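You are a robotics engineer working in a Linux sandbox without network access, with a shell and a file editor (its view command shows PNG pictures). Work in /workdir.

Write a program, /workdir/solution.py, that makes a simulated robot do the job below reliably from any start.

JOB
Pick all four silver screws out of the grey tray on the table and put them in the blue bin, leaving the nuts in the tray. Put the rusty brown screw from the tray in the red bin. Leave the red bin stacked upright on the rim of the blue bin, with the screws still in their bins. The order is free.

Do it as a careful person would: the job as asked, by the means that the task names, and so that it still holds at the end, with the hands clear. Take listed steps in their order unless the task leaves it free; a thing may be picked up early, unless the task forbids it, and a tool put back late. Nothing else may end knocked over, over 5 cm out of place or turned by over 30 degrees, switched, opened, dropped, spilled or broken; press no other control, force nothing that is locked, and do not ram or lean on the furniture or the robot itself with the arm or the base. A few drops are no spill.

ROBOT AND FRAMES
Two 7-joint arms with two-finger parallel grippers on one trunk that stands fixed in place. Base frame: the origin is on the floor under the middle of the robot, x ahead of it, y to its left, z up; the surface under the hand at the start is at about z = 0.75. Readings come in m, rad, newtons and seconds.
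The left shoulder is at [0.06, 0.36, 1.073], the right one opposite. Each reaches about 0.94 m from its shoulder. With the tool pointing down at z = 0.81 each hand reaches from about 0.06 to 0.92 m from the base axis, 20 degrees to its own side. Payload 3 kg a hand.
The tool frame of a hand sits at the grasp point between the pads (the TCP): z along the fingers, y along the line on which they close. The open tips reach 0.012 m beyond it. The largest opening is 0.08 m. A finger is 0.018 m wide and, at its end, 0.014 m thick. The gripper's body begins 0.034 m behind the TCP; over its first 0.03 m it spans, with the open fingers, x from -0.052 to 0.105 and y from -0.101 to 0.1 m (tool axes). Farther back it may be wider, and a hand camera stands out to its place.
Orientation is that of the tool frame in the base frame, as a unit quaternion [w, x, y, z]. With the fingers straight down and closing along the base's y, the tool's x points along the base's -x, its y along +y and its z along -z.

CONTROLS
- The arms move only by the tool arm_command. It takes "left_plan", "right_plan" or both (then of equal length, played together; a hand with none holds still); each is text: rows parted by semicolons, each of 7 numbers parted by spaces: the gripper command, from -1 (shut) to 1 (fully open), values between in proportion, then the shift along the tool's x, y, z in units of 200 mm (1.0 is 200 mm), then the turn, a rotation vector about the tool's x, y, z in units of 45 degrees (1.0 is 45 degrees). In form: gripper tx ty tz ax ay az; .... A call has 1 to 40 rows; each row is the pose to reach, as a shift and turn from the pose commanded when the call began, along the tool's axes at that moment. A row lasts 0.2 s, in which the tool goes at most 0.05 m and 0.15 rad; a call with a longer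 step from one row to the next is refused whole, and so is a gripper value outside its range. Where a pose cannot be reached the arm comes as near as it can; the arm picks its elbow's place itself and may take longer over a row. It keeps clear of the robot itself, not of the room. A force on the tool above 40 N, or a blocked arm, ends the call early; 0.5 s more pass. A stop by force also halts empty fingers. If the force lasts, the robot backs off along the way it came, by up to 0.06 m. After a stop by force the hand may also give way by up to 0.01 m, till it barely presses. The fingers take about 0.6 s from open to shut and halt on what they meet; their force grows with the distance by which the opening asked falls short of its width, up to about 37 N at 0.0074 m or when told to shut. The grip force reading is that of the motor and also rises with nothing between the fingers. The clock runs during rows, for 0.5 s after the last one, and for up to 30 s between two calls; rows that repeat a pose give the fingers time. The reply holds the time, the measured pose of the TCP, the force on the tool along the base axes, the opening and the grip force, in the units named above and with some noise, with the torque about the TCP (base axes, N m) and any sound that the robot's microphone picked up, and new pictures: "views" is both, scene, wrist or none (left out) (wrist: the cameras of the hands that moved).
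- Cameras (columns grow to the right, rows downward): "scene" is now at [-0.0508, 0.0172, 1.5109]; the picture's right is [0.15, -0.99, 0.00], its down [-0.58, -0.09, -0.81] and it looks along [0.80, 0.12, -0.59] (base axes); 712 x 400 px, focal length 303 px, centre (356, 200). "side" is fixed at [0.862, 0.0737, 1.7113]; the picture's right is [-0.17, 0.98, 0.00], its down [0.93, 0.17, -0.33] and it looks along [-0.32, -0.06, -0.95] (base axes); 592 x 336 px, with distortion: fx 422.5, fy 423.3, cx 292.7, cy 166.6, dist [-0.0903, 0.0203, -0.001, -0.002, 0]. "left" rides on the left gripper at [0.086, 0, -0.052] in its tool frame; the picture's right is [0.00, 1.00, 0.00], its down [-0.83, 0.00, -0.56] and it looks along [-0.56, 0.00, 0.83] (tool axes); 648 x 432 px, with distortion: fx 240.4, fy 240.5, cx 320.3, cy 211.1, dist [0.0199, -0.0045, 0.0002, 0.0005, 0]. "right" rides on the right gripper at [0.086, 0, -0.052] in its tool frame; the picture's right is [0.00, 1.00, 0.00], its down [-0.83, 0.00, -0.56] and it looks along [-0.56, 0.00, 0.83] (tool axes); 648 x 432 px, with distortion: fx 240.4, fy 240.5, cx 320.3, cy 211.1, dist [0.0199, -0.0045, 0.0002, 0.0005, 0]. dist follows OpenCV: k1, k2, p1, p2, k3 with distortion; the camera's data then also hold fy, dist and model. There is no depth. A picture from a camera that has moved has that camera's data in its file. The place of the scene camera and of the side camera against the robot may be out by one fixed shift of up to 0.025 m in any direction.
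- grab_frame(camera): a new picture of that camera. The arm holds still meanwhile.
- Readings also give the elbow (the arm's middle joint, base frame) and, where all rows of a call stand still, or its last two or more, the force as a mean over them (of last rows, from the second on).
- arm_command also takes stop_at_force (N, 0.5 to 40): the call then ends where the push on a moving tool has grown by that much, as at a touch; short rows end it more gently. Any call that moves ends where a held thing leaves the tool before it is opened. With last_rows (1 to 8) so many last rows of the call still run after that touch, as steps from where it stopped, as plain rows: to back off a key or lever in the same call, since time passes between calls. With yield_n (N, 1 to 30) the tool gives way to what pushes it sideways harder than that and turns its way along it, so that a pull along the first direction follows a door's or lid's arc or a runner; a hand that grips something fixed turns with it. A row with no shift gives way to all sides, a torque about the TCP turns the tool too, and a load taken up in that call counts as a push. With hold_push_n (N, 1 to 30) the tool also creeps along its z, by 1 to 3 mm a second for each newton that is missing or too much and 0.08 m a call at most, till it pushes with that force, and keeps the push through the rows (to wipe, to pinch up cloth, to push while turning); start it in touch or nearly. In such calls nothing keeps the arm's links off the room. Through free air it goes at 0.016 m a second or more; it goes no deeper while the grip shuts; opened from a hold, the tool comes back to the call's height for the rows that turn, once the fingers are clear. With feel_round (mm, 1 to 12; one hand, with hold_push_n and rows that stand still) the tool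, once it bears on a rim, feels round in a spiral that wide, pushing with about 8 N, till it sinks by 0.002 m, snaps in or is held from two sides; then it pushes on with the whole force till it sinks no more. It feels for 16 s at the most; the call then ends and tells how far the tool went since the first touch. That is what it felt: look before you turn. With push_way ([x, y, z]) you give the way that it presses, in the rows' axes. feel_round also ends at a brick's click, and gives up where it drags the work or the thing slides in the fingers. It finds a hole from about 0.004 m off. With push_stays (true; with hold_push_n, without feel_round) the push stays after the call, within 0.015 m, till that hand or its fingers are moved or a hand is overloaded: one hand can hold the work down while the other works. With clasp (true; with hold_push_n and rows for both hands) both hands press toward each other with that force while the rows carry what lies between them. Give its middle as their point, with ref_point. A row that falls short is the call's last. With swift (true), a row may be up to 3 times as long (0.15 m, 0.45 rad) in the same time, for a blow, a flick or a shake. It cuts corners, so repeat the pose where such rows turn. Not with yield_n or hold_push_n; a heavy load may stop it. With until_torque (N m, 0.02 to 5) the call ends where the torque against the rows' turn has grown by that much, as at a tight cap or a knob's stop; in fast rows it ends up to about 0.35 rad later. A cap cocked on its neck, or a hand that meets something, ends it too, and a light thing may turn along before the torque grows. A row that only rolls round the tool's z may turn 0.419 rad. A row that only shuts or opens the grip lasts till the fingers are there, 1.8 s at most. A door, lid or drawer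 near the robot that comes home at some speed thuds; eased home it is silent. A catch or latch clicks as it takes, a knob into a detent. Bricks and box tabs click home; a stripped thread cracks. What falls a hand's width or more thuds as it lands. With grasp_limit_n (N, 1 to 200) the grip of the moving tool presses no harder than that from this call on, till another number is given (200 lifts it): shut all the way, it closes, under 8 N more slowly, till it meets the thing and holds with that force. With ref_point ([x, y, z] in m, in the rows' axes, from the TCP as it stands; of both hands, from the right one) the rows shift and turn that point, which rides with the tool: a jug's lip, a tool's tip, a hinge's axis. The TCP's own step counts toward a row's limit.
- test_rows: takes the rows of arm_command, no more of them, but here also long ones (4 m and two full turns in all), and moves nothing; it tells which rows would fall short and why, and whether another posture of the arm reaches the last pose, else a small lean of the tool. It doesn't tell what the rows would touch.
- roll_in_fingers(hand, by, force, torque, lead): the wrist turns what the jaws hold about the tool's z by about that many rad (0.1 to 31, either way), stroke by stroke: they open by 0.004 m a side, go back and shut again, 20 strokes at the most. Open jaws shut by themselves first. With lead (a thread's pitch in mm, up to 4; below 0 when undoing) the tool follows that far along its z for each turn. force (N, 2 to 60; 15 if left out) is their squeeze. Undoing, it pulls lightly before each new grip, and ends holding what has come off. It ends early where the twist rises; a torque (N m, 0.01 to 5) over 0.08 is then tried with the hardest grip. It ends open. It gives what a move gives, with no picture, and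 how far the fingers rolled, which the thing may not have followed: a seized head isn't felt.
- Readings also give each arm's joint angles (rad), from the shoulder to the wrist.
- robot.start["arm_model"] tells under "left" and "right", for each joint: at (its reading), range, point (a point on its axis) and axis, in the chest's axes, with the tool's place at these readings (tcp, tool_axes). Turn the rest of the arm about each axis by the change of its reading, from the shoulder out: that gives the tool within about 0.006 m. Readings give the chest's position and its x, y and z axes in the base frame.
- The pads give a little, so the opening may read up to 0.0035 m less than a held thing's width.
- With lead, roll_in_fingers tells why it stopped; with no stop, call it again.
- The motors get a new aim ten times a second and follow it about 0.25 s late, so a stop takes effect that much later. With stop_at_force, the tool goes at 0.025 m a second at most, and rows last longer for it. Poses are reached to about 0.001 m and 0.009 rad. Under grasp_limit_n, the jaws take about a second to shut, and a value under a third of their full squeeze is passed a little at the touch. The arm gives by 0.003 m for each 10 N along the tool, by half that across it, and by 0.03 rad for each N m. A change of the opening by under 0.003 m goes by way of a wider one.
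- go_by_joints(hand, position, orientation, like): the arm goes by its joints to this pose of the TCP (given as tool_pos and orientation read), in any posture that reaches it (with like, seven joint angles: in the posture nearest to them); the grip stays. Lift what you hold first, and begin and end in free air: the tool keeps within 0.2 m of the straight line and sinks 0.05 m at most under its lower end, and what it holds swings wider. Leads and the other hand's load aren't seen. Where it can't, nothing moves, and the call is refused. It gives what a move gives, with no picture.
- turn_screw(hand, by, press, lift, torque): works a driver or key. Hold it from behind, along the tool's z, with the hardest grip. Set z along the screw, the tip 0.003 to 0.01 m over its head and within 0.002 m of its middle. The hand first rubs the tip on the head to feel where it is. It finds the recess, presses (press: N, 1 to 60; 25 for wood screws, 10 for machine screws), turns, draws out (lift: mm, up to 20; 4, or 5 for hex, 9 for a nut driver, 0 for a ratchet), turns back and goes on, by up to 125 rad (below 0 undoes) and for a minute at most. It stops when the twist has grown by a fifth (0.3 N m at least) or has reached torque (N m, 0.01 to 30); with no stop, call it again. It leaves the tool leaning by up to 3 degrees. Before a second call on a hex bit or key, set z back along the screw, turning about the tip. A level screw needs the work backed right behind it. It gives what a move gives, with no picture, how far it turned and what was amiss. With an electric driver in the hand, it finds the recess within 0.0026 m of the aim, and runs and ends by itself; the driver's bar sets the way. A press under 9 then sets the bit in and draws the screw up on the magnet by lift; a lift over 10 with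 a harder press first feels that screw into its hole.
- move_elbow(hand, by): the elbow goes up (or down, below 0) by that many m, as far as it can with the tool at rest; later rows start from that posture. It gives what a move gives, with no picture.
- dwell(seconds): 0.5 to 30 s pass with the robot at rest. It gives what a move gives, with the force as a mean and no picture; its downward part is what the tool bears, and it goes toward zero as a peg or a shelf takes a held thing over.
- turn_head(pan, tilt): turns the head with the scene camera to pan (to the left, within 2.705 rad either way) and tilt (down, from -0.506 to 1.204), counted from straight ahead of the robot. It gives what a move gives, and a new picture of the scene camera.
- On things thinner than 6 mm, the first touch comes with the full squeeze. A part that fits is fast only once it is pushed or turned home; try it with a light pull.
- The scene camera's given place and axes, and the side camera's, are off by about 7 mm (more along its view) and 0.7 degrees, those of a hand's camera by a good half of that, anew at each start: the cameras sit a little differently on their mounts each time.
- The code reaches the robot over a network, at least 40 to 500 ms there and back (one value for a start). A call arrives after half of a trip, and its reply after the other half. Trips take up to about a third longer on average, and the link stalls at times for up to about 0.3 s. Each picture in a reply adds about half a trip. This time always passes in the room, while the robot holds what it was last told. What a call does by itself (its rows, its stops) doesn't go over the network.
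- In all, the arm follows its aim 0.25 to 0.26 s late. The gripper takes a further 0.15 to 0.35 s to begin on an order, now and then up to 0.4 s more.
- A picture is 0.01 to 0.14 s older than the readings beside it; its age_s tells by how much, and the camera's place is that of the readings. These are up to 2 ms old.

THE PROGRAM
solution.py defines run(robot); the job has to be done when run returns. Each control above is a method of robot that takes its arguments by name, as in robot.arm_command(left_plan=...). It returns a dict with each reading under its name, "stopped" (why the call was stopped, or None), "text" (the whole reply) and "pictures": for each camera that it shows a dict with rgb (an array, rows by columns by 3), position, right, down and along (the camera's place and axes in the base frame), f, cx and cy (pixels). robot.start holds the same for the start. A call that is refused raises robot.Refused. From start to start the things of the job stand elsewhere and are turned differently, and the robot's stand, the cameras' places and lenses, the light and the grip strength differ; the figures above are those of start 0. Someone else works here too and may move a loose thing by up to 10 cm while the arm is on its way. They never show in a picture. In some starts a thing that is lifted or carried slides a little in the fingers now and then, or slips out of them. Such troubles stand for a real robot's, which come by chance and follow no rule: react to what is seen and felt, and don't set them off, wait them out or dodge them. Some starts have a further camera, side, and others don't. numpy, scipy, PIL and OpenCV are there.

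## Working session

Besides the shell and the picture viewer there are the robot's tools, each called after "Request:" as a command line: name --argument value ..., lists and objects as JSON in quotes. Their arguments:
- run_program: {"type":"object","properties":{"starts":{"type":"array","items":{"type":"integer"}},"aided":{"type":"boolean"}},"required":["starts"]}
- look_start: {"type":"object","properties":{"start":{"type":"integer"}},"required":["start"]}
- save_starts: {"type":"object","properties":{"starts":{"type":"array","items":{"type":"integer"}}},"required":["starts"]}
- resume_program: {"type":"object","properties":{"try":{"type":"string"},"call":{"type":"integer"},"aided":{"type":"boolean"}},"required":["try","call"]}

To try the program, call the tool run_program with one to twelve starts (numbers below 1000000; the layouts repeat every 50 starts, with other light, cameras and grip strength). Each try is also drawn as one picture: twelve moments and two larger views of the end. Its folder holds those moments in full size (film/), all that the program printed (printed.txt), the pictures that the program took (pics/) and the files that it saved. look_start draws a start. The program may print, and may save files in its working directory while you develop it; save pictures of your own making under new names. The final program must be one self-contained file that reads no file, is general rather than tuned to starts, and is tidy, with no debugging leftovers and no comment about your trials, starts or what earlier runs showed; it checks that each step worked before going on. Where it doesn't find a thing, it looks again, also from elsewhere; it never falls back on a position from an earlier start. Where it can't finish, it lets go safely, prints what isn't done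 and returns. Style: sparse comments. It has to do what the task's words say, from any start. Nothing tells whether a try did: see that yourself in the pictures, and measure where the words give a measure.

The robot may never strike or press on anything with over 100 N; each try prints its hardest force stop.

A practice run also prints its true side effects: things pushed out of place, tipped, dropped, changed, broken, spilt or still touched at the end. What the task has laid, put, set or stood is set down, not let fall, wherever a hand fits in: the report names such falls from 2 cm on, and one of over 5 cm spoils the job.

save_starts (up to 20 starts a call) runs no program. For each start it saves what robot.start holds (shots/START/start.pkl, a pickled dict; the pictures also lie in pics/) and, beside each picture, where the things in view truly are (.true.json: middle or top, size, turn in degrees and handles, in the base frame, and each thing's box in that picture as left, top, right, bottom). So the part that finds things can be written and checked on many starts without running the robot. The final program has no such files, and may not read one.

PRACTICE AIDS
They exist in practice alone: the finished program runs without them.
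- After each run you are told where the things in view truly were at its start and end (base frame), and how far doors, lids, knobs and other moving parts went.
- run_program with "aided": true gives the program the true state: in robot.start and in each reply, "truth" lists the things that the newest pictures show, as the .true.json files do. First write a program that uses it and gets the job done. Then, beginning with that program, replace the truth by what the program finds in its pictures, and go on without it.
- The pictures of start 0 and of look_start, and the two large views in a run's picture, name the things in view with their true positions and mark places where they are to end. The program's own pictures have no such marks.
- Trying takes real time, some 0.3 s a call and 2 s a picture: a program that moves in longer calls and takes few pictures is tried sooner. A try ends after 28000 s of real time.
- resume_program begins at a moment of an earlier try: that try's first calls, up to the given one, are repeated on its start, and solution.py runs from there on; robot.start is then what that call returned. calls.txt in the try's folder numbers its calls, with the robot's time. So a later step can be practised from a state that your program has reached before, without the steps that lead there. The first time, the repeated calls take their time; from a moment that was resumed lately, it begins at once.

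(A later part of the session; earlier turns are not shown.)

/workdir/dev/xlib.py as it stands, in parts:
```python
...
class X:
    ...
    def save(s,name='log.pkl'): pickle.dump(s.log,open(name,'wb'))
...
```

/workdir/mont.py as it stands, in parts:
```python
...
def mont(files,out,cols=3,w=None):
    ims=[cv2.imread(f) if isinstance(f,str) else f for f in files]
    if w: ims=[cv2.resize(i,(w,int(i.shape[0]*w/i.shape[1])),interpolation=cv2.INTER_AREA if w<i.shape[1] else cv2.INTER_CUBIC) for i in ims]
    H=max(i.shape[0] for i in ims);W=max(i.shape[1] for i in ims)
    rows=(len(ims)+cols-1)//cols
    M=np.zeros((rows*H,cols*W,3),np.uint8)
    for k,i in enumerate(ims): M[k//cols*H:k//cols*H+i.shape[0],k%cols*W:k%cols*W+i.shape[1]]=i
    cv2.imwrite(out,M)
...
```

View /workdir/v/a.png

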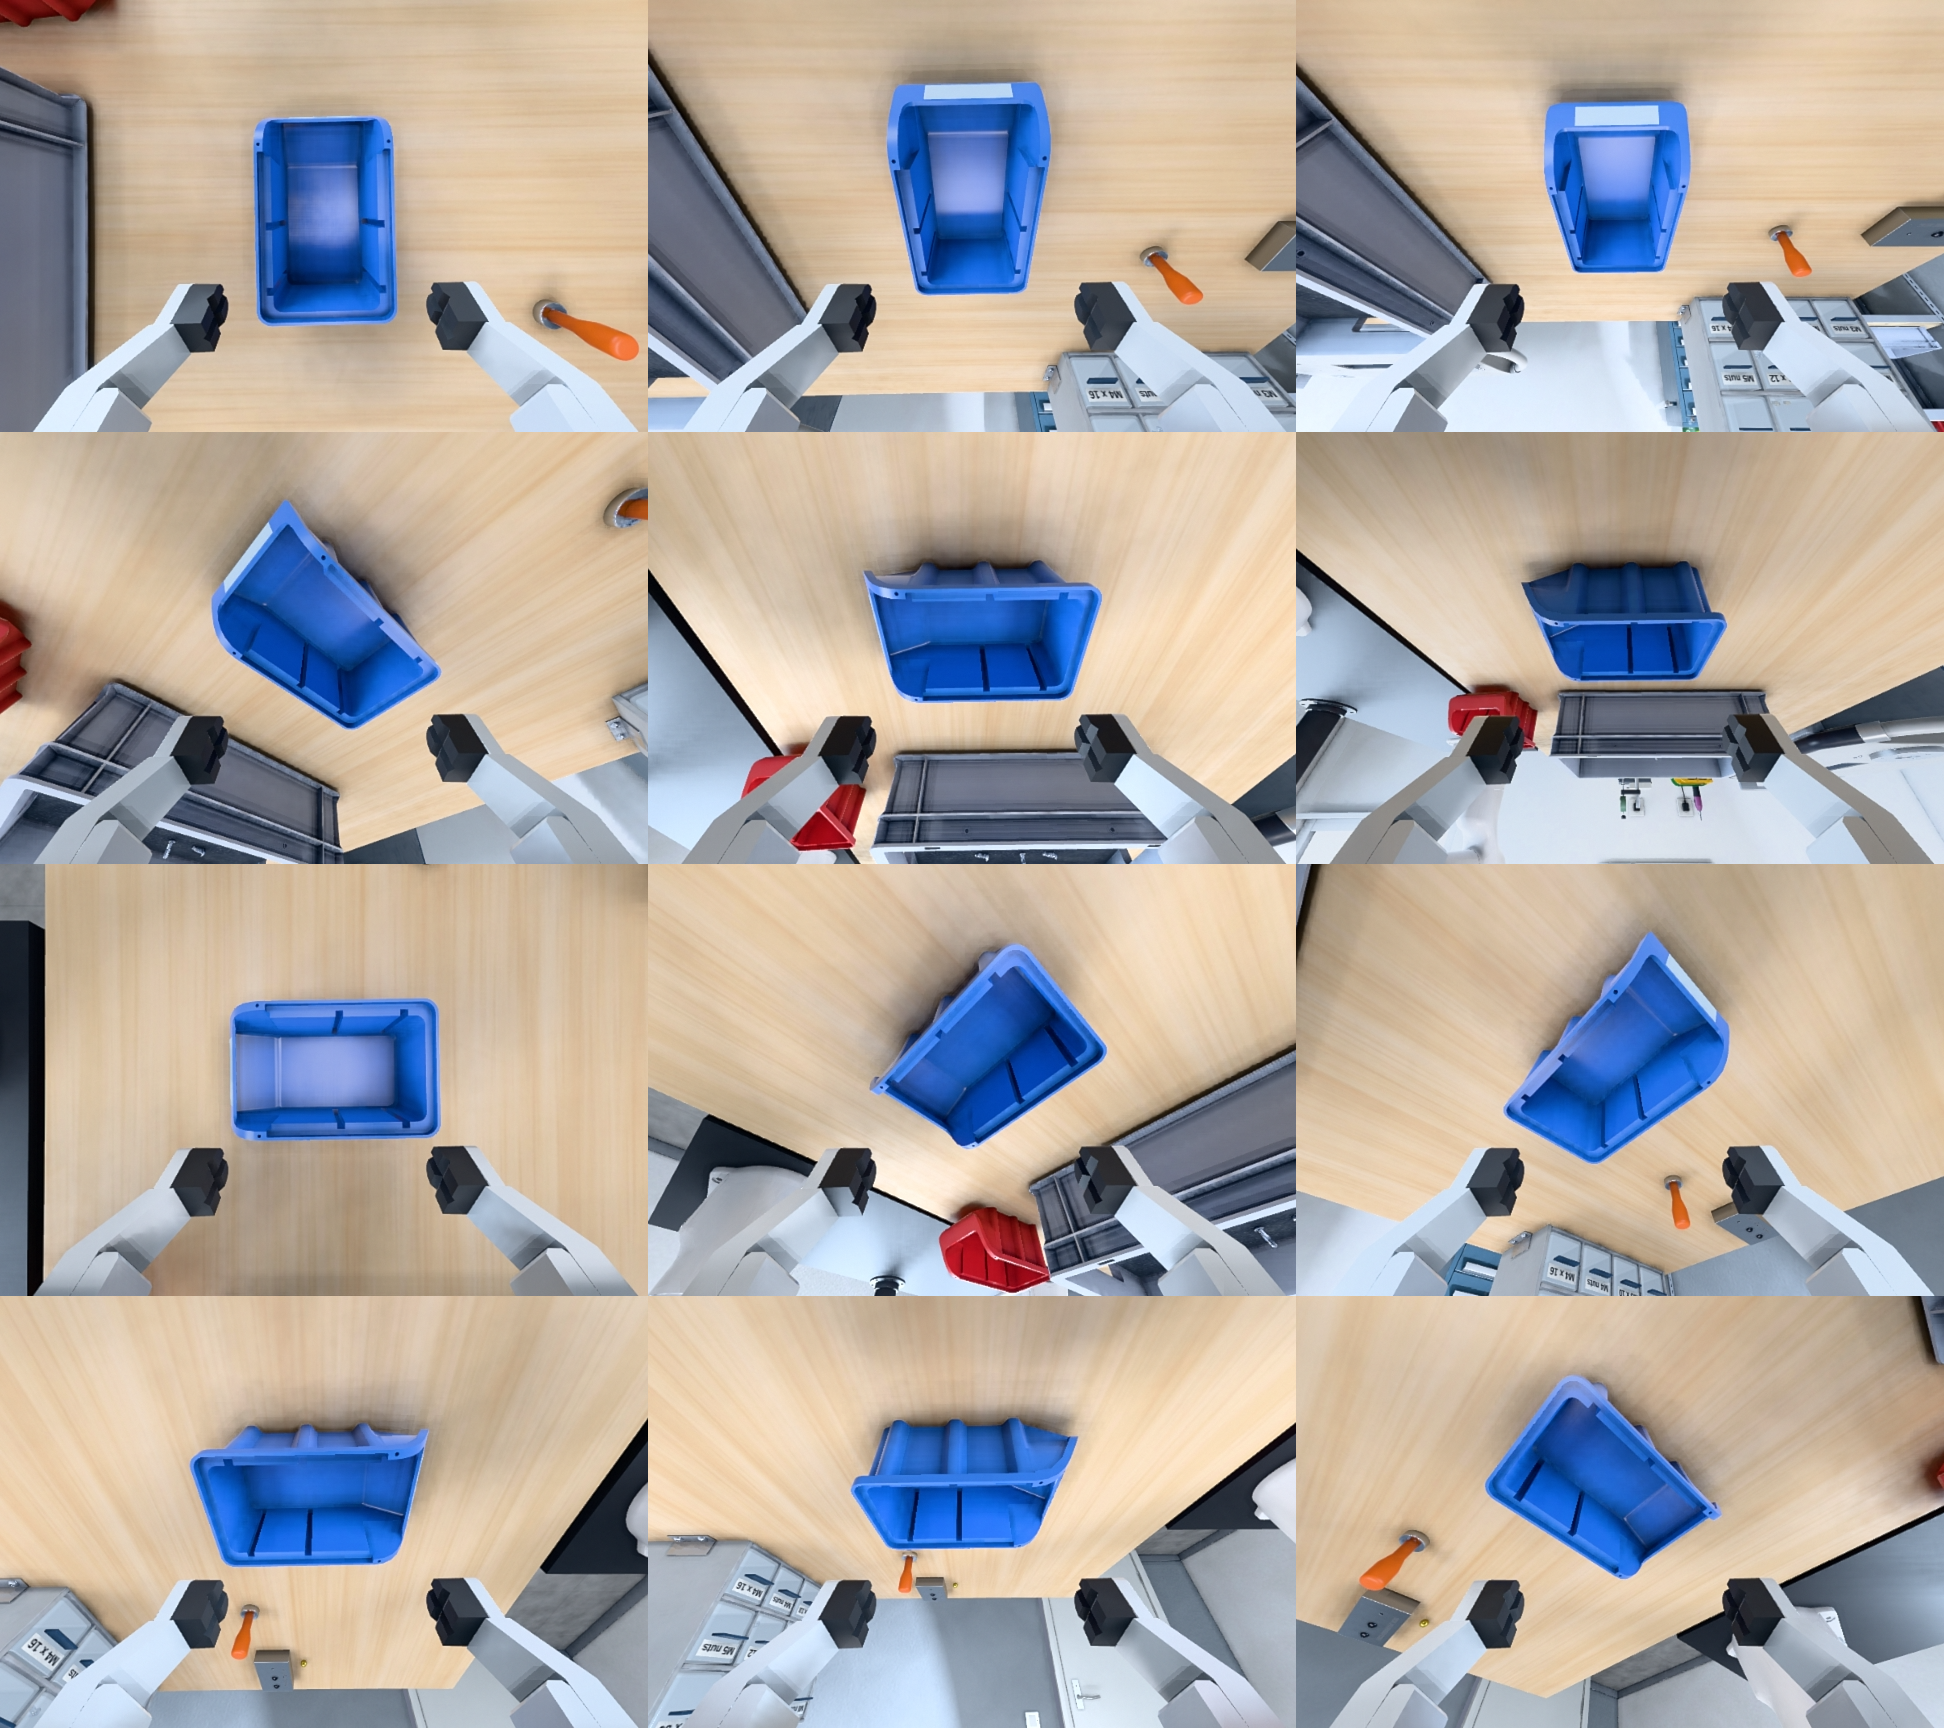

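View /workdir/v/b.png

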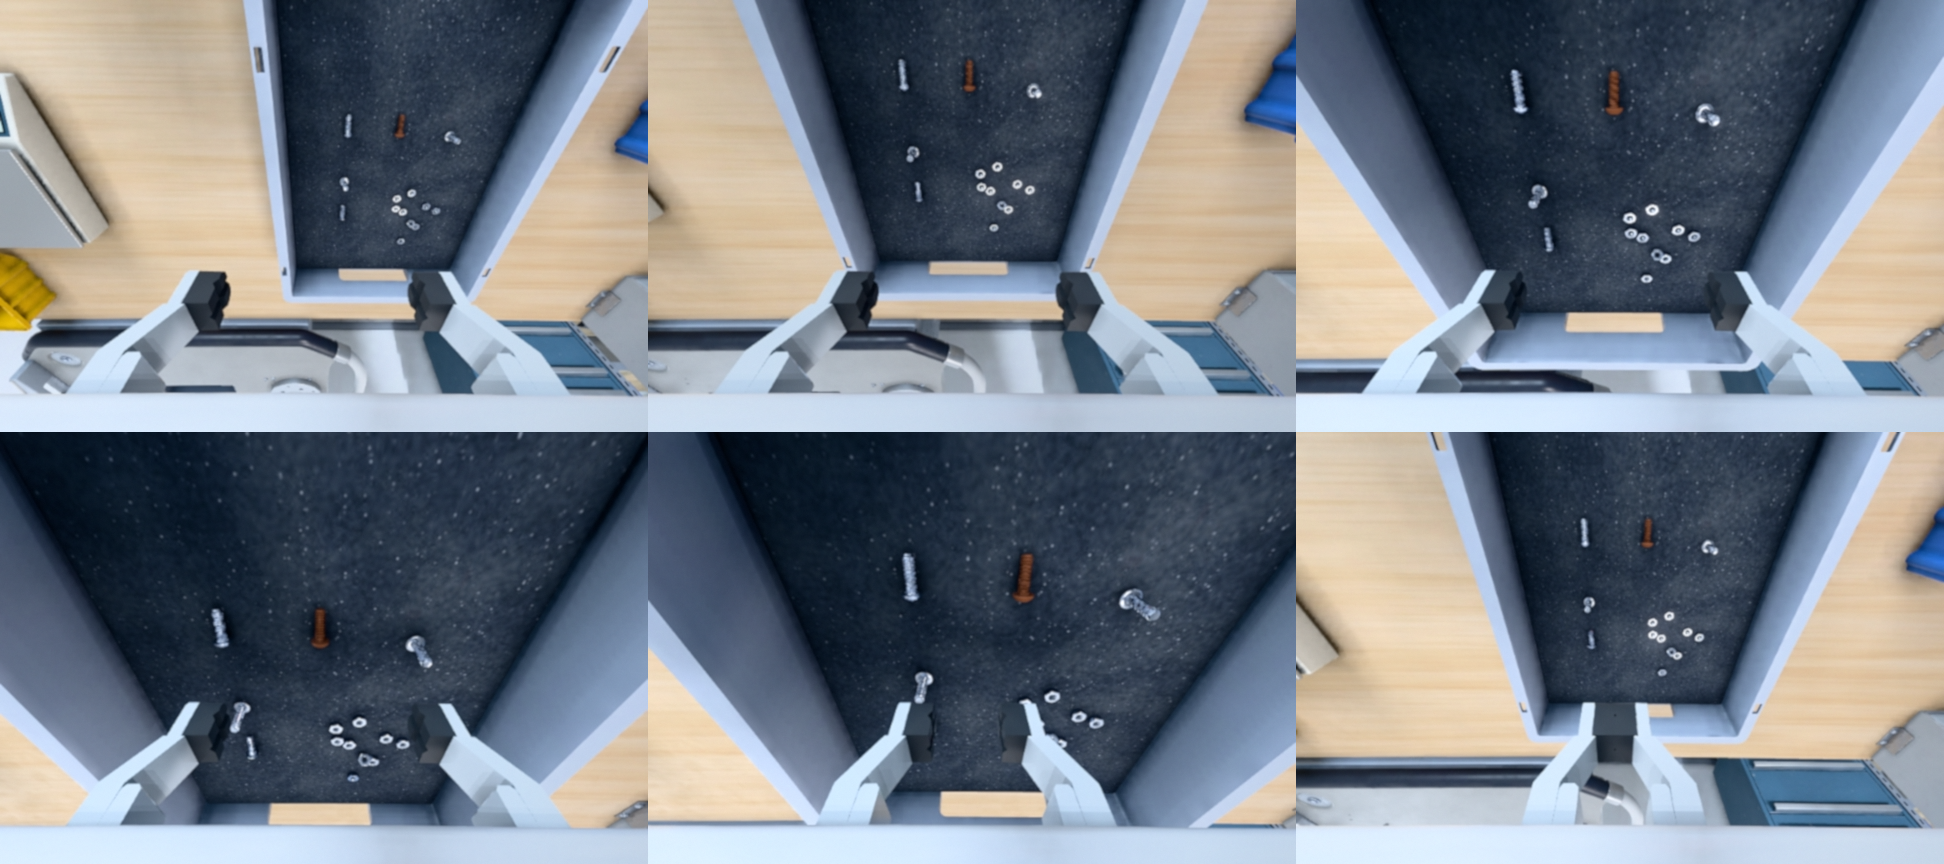

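View /workdir/runs/003_start9/film.png

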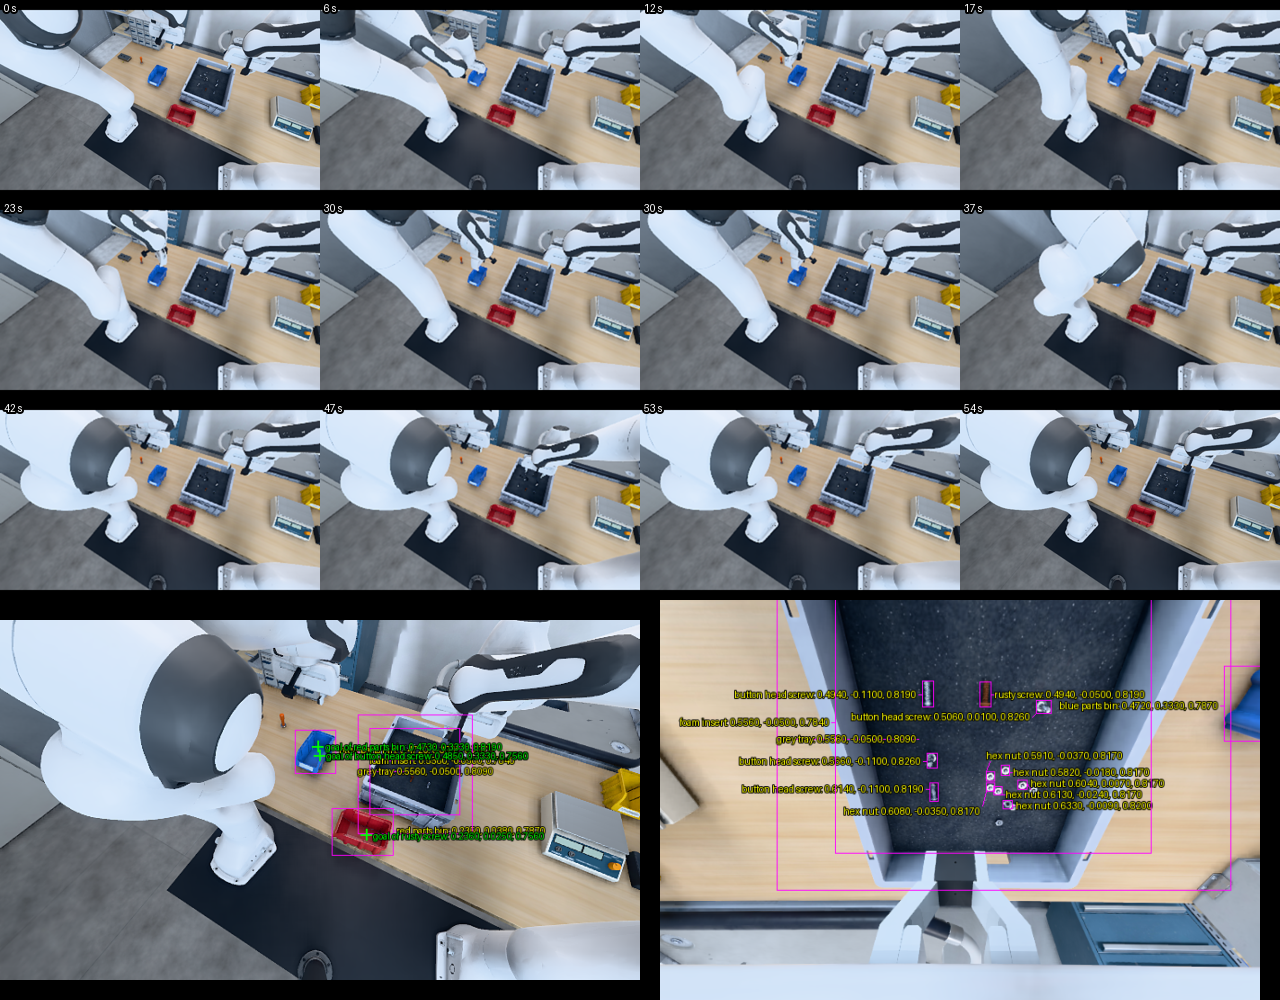

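```bash
cd /workdir; cat > dev/crop.py <<'E'
import cv2,numpy as np
def crop(im,x0,y0,x1,y1,s=4,grid=20,gamma=1.0):
    c=cv2.resize(im[y0:y1,x0:x1],None,fx=s,fy=s,interpolation=cv2.INTER_CUBIC)
    if gamma!=1: c=(255*(c/255.)**gamma).astype(np.uint8)
    c=np.ascontiguousarray(c)
    if grid:
        for x in range(-(-x0//grid)*grid,x1,grid):
            X=int((x-x0+.5)*s); cv2.line(c,(X,0),(X,8),(0,0,0),1); cv2.putText(c,str(x),(X-12,20),0,.4,(0,0,0),1)
        for y in range(-(-y0//grid)*grid,y1,grid):
            Y=int((y-y0+.5)*s); cv2.line(c,(0,Y),(8,Y),(0,0,0),1); cv2.putText(c,str(y),(10,Y+4),0,.4,(0,0,0),1)
    return c
E
python3 - <<'E'
import sys; sys.path.insert(0,'dev')
from crop import *; from mont import mont
d='runs/003_start9/pics/'
mont([crop(cv2.imread(d+f'{n:03d}_left.png'),200,y,460,y+190,gamma=.7,s=3.6) for n,y in [(16,110),(12,100),(14,90),(28,100)]],'v/a.png',2)
mont([crop(cv2.imread(d+f'{n:03d}_left.png'),200,y,450,y+240,gamma=.7,s=3.6) for n,y in [(2,100),(4,70),(9,60),(31,60)]],'v/b.png',2)
import pickle
L=pickle.load(open('runs/003_start9/log.pkl','rb'))
print(L[0][2].keys()); print({k:v for k,v in L[0][2]['pictures']['left'].items() if k!='rgb'})
E
```

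```text
dict_keys(['stopped', 'text', 'taken', 'truth', 'pictures'])
{'position': array([0.4712, 0.332 , 1.0064]), 'right': array([ 0.0029,  1.    , -0.0012]), 'down': array([ 1.0e+00, -2.9e-03, -3.0e-04]), 'along': array([-3.0e-04, -1.2e-03, -1.0e+00]), 'f': 240.4, 'cx': 320.3, 'cy': 211.1, 'fy': 240.5, 'dist': array([ 0.0199, -0.0045,  0.0002,  0.0005,  0.    ]), 'model': 'radial', 'age_s': 0.049}
```

View /workdir/v/a.png

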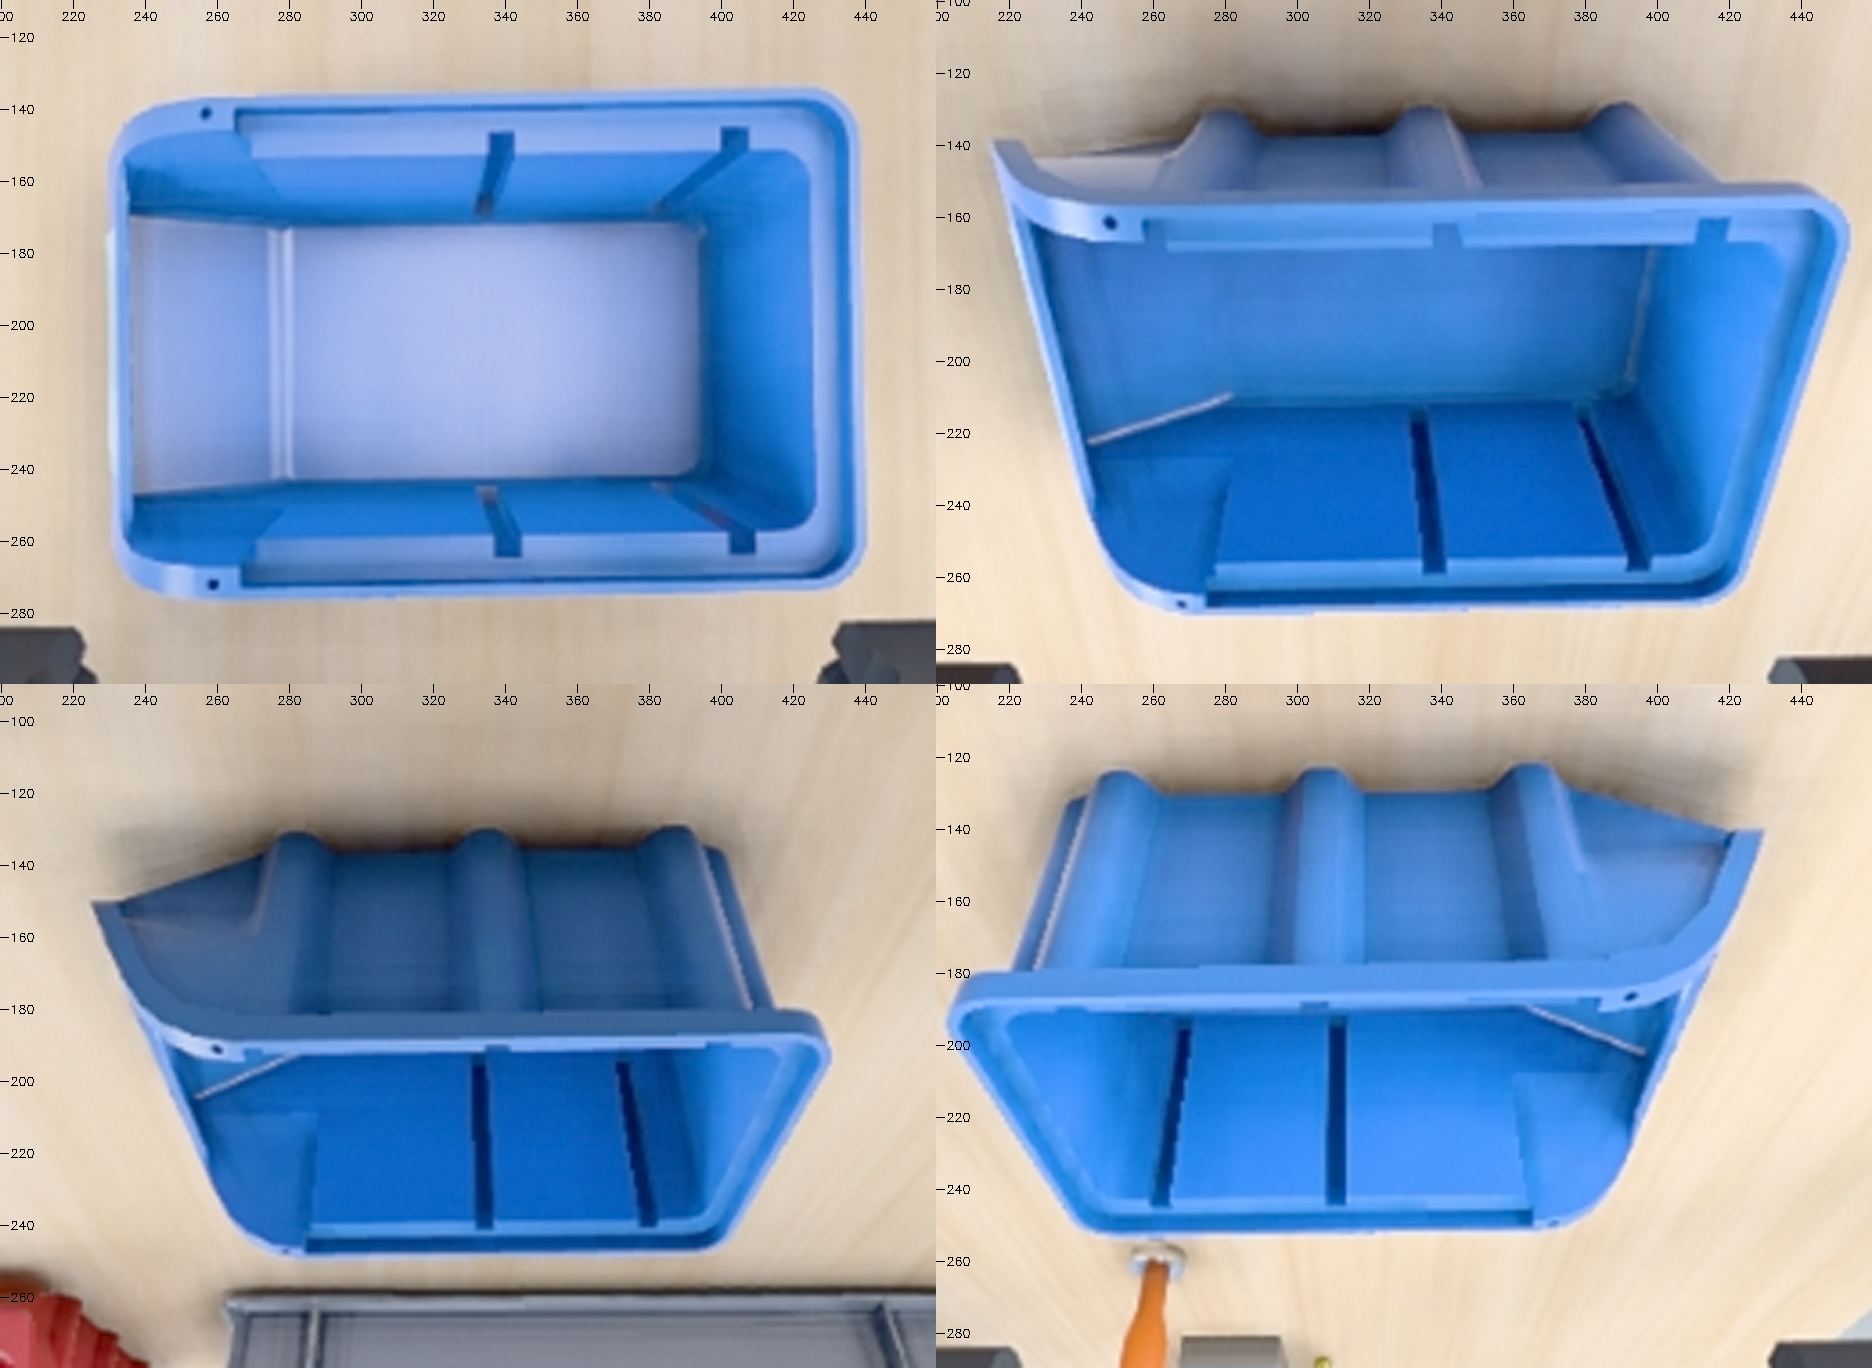

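View /workdir/v/b.png

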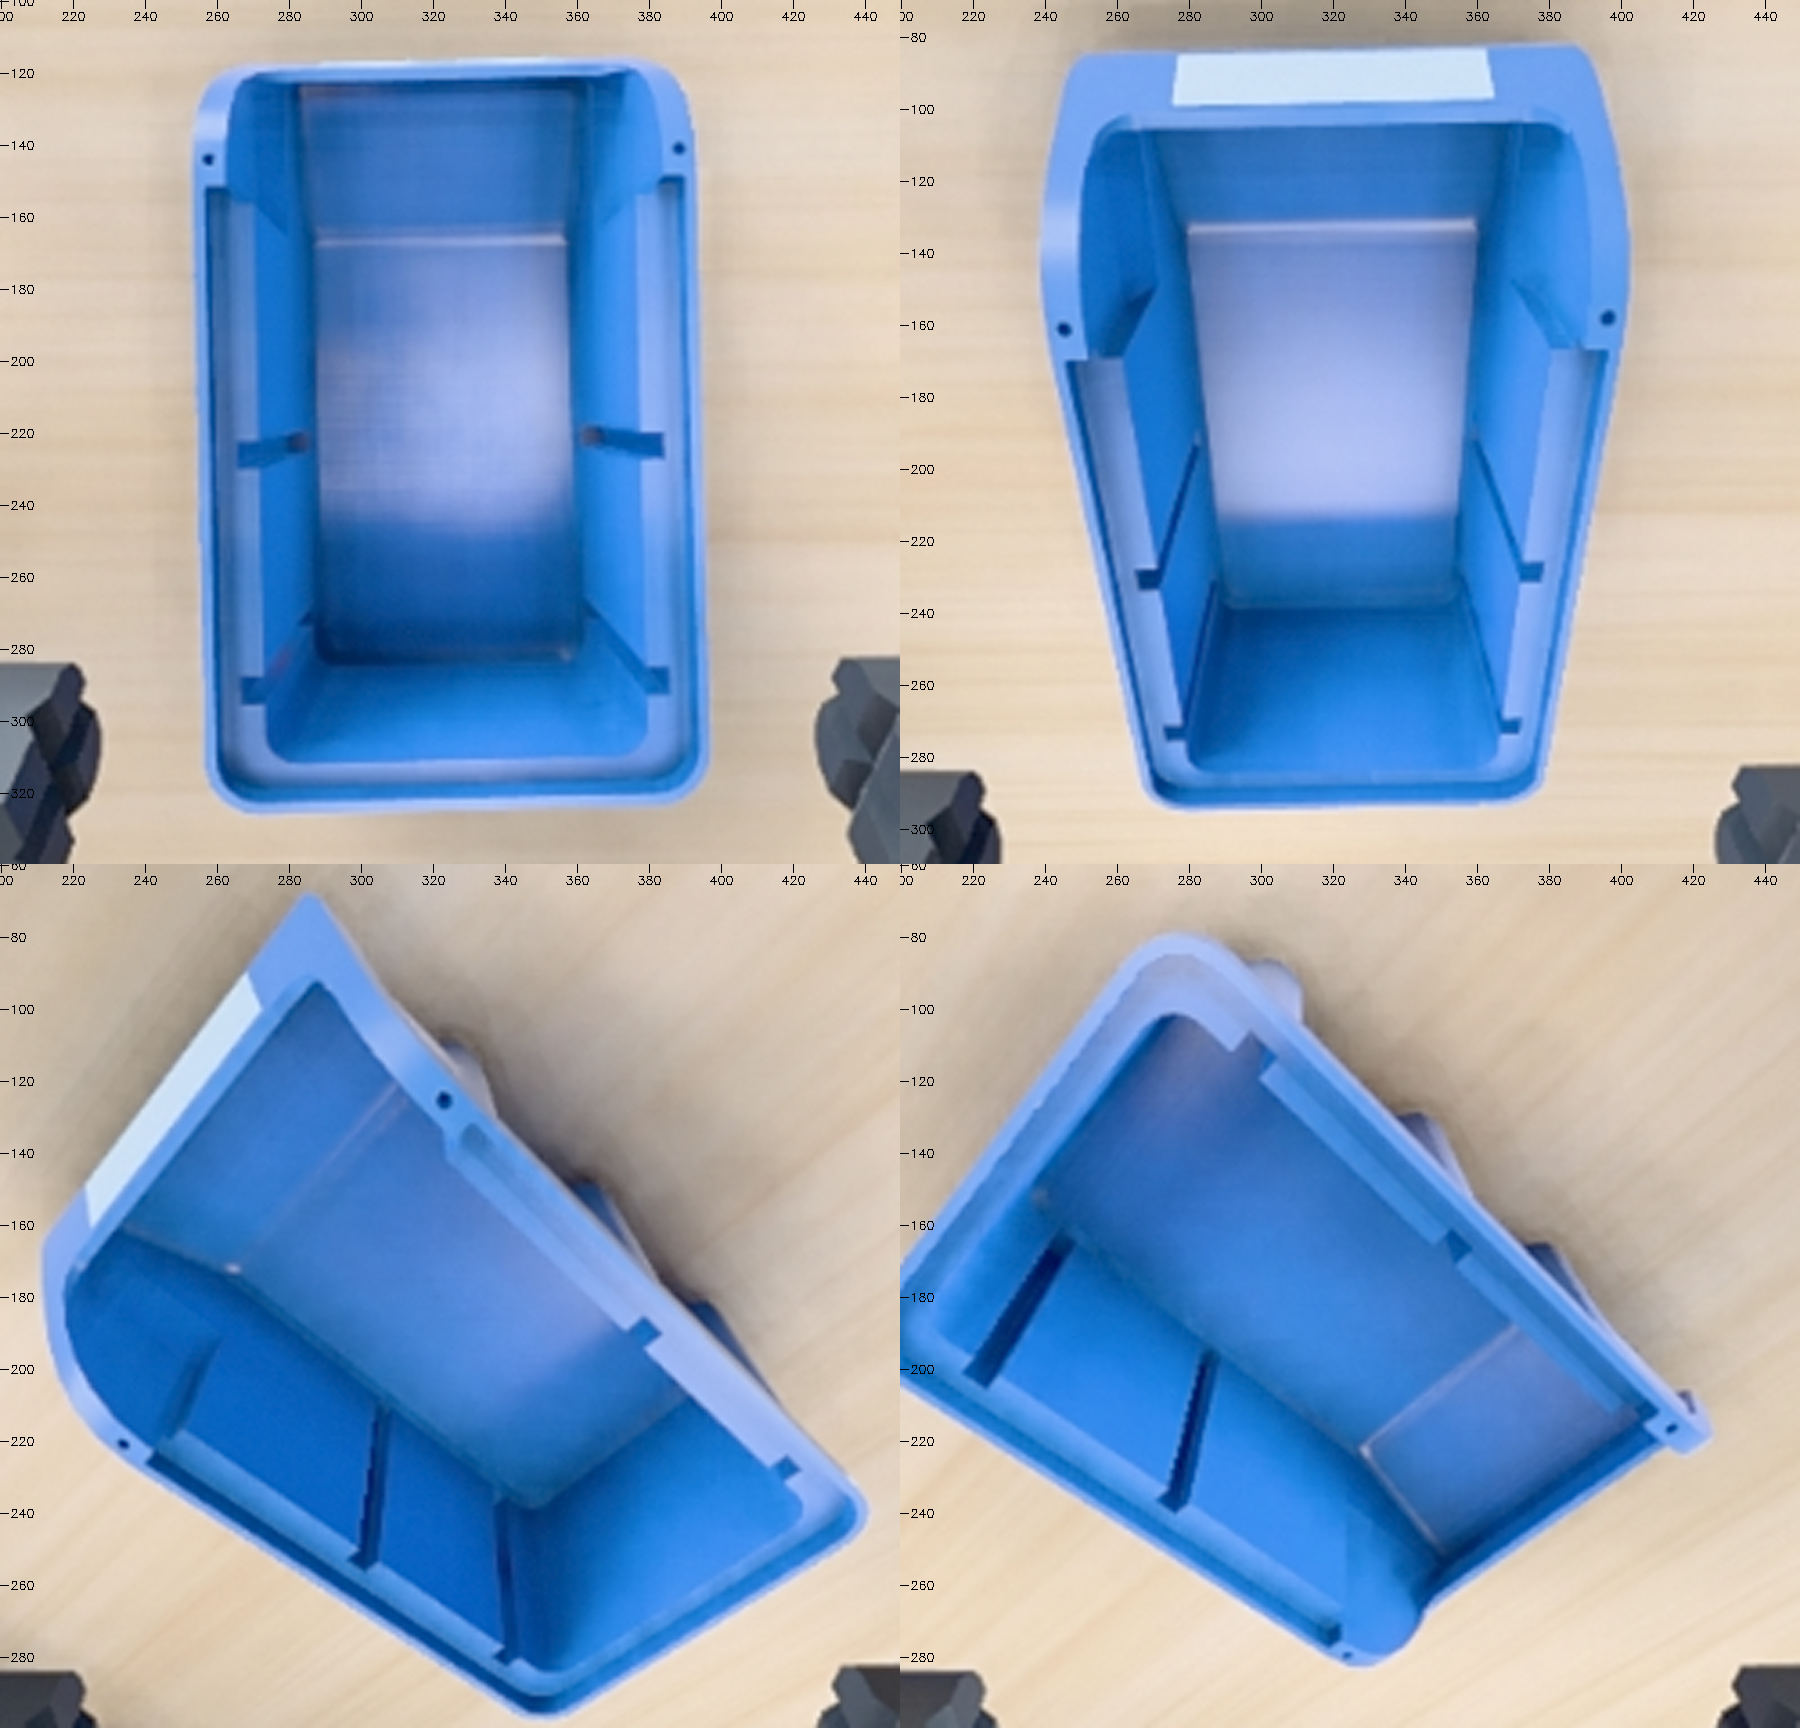

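```bash
cd /workdir; cat > dev/cal0.py <<'E'
import pickle,cv2,numpy as np
from scipy.optimize import least_squares
from scipy.spatial.transform import Rotation as Rot
L=pickle.load(open('runs/003_start9/log.pkl','rb'))
P=[r['pictures'][c] for t,c,r in L if c=='left']
def proj(p,X,cal):
    R=np.stack([p['right'],p['down'],p['along']],1); c=p['position']+R@cal[:3]; R=R@Rot.from_rotvec(cal[3:6]).as_matrix()
    q=(np.atleast_2d(X)-c)@R; x=q[:,0]/q[:,2]; y=q[:,1]/q[:,2]; k1,k2,p1,p2,k3=p['dist']; r2=x*x+y*y
    g=1+k1*r2+k2*r2*r2+k3*r2**3
    return np.stack([p['f']*(x*g+2*p1*x*y+p2*(r2+2*x*x))+p['cx'],p['fy']*(y*g+p1*(r2+2*y*y)+2*p2*x*y)+p['cy']],1)
def ray(p,uv,cal):
    R=np.stack([p['right'],p['down'],p['along']],1); c=p['position']+R@cal[:3]; R=R@Rot.from_rotvec(cal[3:6]).as_matrix()
    K=np.array([[p['f'],0,p['cx']],[0,p['fy'],p['cy']],[0,0,1]])
    n=cv2.undistortPoints(np.array(uv,float).reshape(-1,1,2),K,np.array(p['dist'])).reshape(-1,2)
    d=np.c_[n,np.ones(len(n))]@R.T
    return c,d
def blob(p,uv,r=9):
    g=p['rgb'][:,:,2].astype(np.float32); g=cv2.GaussianBlur(g,(0,0),3)-cv2.GaussianBlur(g,(0,0),.8)
    b=p['rgb'][:,:,2].astype(np.float32)
    bh=cv2.morphologyEx(b,cv2.MORPH_BLACKHAT,np.ones((6,6),np.uint8))
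    x,y=np.round(uv).astype(int); w=bh[y-r:y+r+1,x-r:x+r+1]; j,i=np.unravel_index(w.argmax(),w.shape); x+=i-r;y+=j-r
    w=np.clip(bh[y-2:y+3,x-2:x+3]-.3*bh[y,x],0,None); yy,xx=np.mgrid[-2:3,-2:3]
    return np.array([x+(w*xx).sum()/w.sum(),y+(w*yy).sum()/w.sum()])
if __name__=='__main__':
    obs={0:[(257.5,143.7),(388,140.5)],1:[(245,161),(396,158)],3:[(233.5,220.5),(323,125)],4:[(268,267.5),(248,161.5)],5:[(279,247.3),(260,191)],6:[(259,271.7),(257,141)],10:[(392.5,186.5),(371,249.5)],11:[(414,216.5),(324,279.5)]}
    O=[(i,k,blob(P[i],o[k],2)) for i,o in obs.items() for k in (0,1)]
    def res(x): return np.concatenate([proj(P[i],x[6+3*k:9+3*k],x)[0]-uv for i,k,uv in O])
    x0=np.r_[np.zeros(6),.42,.285,.825,.42,.38,.825]
    s=least_squares(res,x0,loss='soft_l1',f_scale=.4); print(np.round(s.x,4)); print(np.round(res(s.x).reshape(-1,4),2))
    O=[(i,k,blob(P[i],proj(P[i],s.x[6+3*k:9+3*k],s.x)[0],2)) for i in range(12) for k in (0,1)]
    s=least_squares(res,s.x,loss='soft_l1',f_scale=.4); print(np.round(s.x,4)); print(np.round(res(s.x).reshape(-1,4),2))
    np.save('dev/cal9.npy',s.x)
E
python3 dev/cal0.py
```

```text
[-0.0027  0.0043  0.0064  0.0051  0.0048  0.0083  0.4248  0.2842  0.8237
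  0.4237  0.38    0.8238]
[[-0.17 -0.04 -0.18  0.05]
 [ 0.06 -0.11  0.07 -0.04]
 [-0.06  0.08  0.16  0.17]
 [ 0.04 -0.13  0.16 -0.31]
 [ 0.48 -0.08 -0.13  0.05]
 [-0.23  0.04 -0.16  0.1 ]
 [ 0.08  0.28  0.08  0.  ]
 [-0.15 -0.23  0.13  0.12]]
[-0.0034  0.0046  0.006   0.0062  0.0082  0.0068  0.4248  0.284   0.8237
  0.4234  0.3799  0.8238]
[[-0.21 -0.14 -0.36 -0.06]
 [ 0.11 -0.33 -0.   -0.26]
 [ 0.05  0.18  0.04  0.12]
 [-0.12  0.03  0.15  0.11]
 [-0.01 -0.09  0.22 -0.27]
 [ 0.27 -0.05 -0.26  0.04]
 [-0.17  0.16 -0.21  0.21]
 [ 0.16 -0.27  0.07 -0.24]
 [-0.05  0.2  -0.09  0.17]
 [ 0.03  0.18 -0.07  0.39]
 [ 0.18  0.09  0.06 -0.04]
 [-0.06 -0.39  0.28  0.09]]
```

```bash
cd /workdir; cat > dev/rect.py <<'E'
import sys; sys.path[:0]=['dev','.']
from cal0 import *; from mont import mont
cal=np.load('dev/cal9.npy')
h1,h2=cal[6:9],cal[9:12]; v=(h2-h1)/np.linalg.norm(h2-h1); v[2]=0; u=np.array([-v[1],v[0],0]); v=np.cross([0,0,1],u)
O=(h1+h2)/2-0.048*u; O[2]=cal[8]-0.075
print(O,u,v)
B=np.stack([u,v,[0,0,1]],1)
def rect(i,o,a,b,ra,rb,s=5):
    A=np.arange(ra[0]*s,ra[1]*s)/s; Bb=np.arange(rb[1]*s,rb[0]*s,-1)/s
    G=(np.array(o)+A[None,:,None]*np.array(a)+Bb[:,None,None]*np.array(b))/1000
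    uv=proj(P[i],O+G.reshape(-1,3)@B.T,cal).reshape(len(Bb),len(A),2).astype(np.float32)
    im=cv2.remap(P[i]['rgb'][:,:,::-1],uv[...,0],uv[...,1],cv2.INTER_CUBIC); im=(255*(im/255.)**.75).astype(np.uint8)
    ov=im.copy()
    for x in range(-(-ra[0]//10)*10,ra[1],10):
        X=(x-ra[0])*s; cv2.line(ov,(X,0),(X,9999),(0,0,0),1); cv2.putText(im,str(x),(X-10,12),0,.4,(0,0,255),1)
    for y in range(-(-rb[0]//10)*10,rb[1],10):
        Y=(rb[1]-y)*s; cv2.line(ov,(0,Y),(9999,Y),(0,0,0),1); cv2.putText(im,str(y),(2,Y+4),0,.4,(0,0,255),1)
    return cv2.addWeighted(im,.75,ov,.25,0)
if __name__=='__main__':
    mont([rect(6,(0,0,75),(1,0,0),(0,1,0),(-95,95),(-60,60)),rect(0,(0,0,69),(1,0,0),(0,1,0),(-95,95),(-60,60)),
      rect(6,(0,0,3),(1,0,0),(0,1,0),(-95,95),(-60,60)),rect(10,(0,0,0),(1,0,0),(0,1,0),(-95,95),(-20,100)),
      rect(10,(0,51,0),(1,0,0),(0,0,1),(-95,95),(-20,100)),rect(5,(0,-51,0),(1,0,0),(0,0,1),(-95,95),(-20,100))],'v/a.png',2)
E
python3 dev/rect.py
```

```text
[0.47209979 0.33263715 0.748718  ] [-0.99988984 -0.01482471  0.        ] [ 0.01482471 -0.99988984  0.        ]
```

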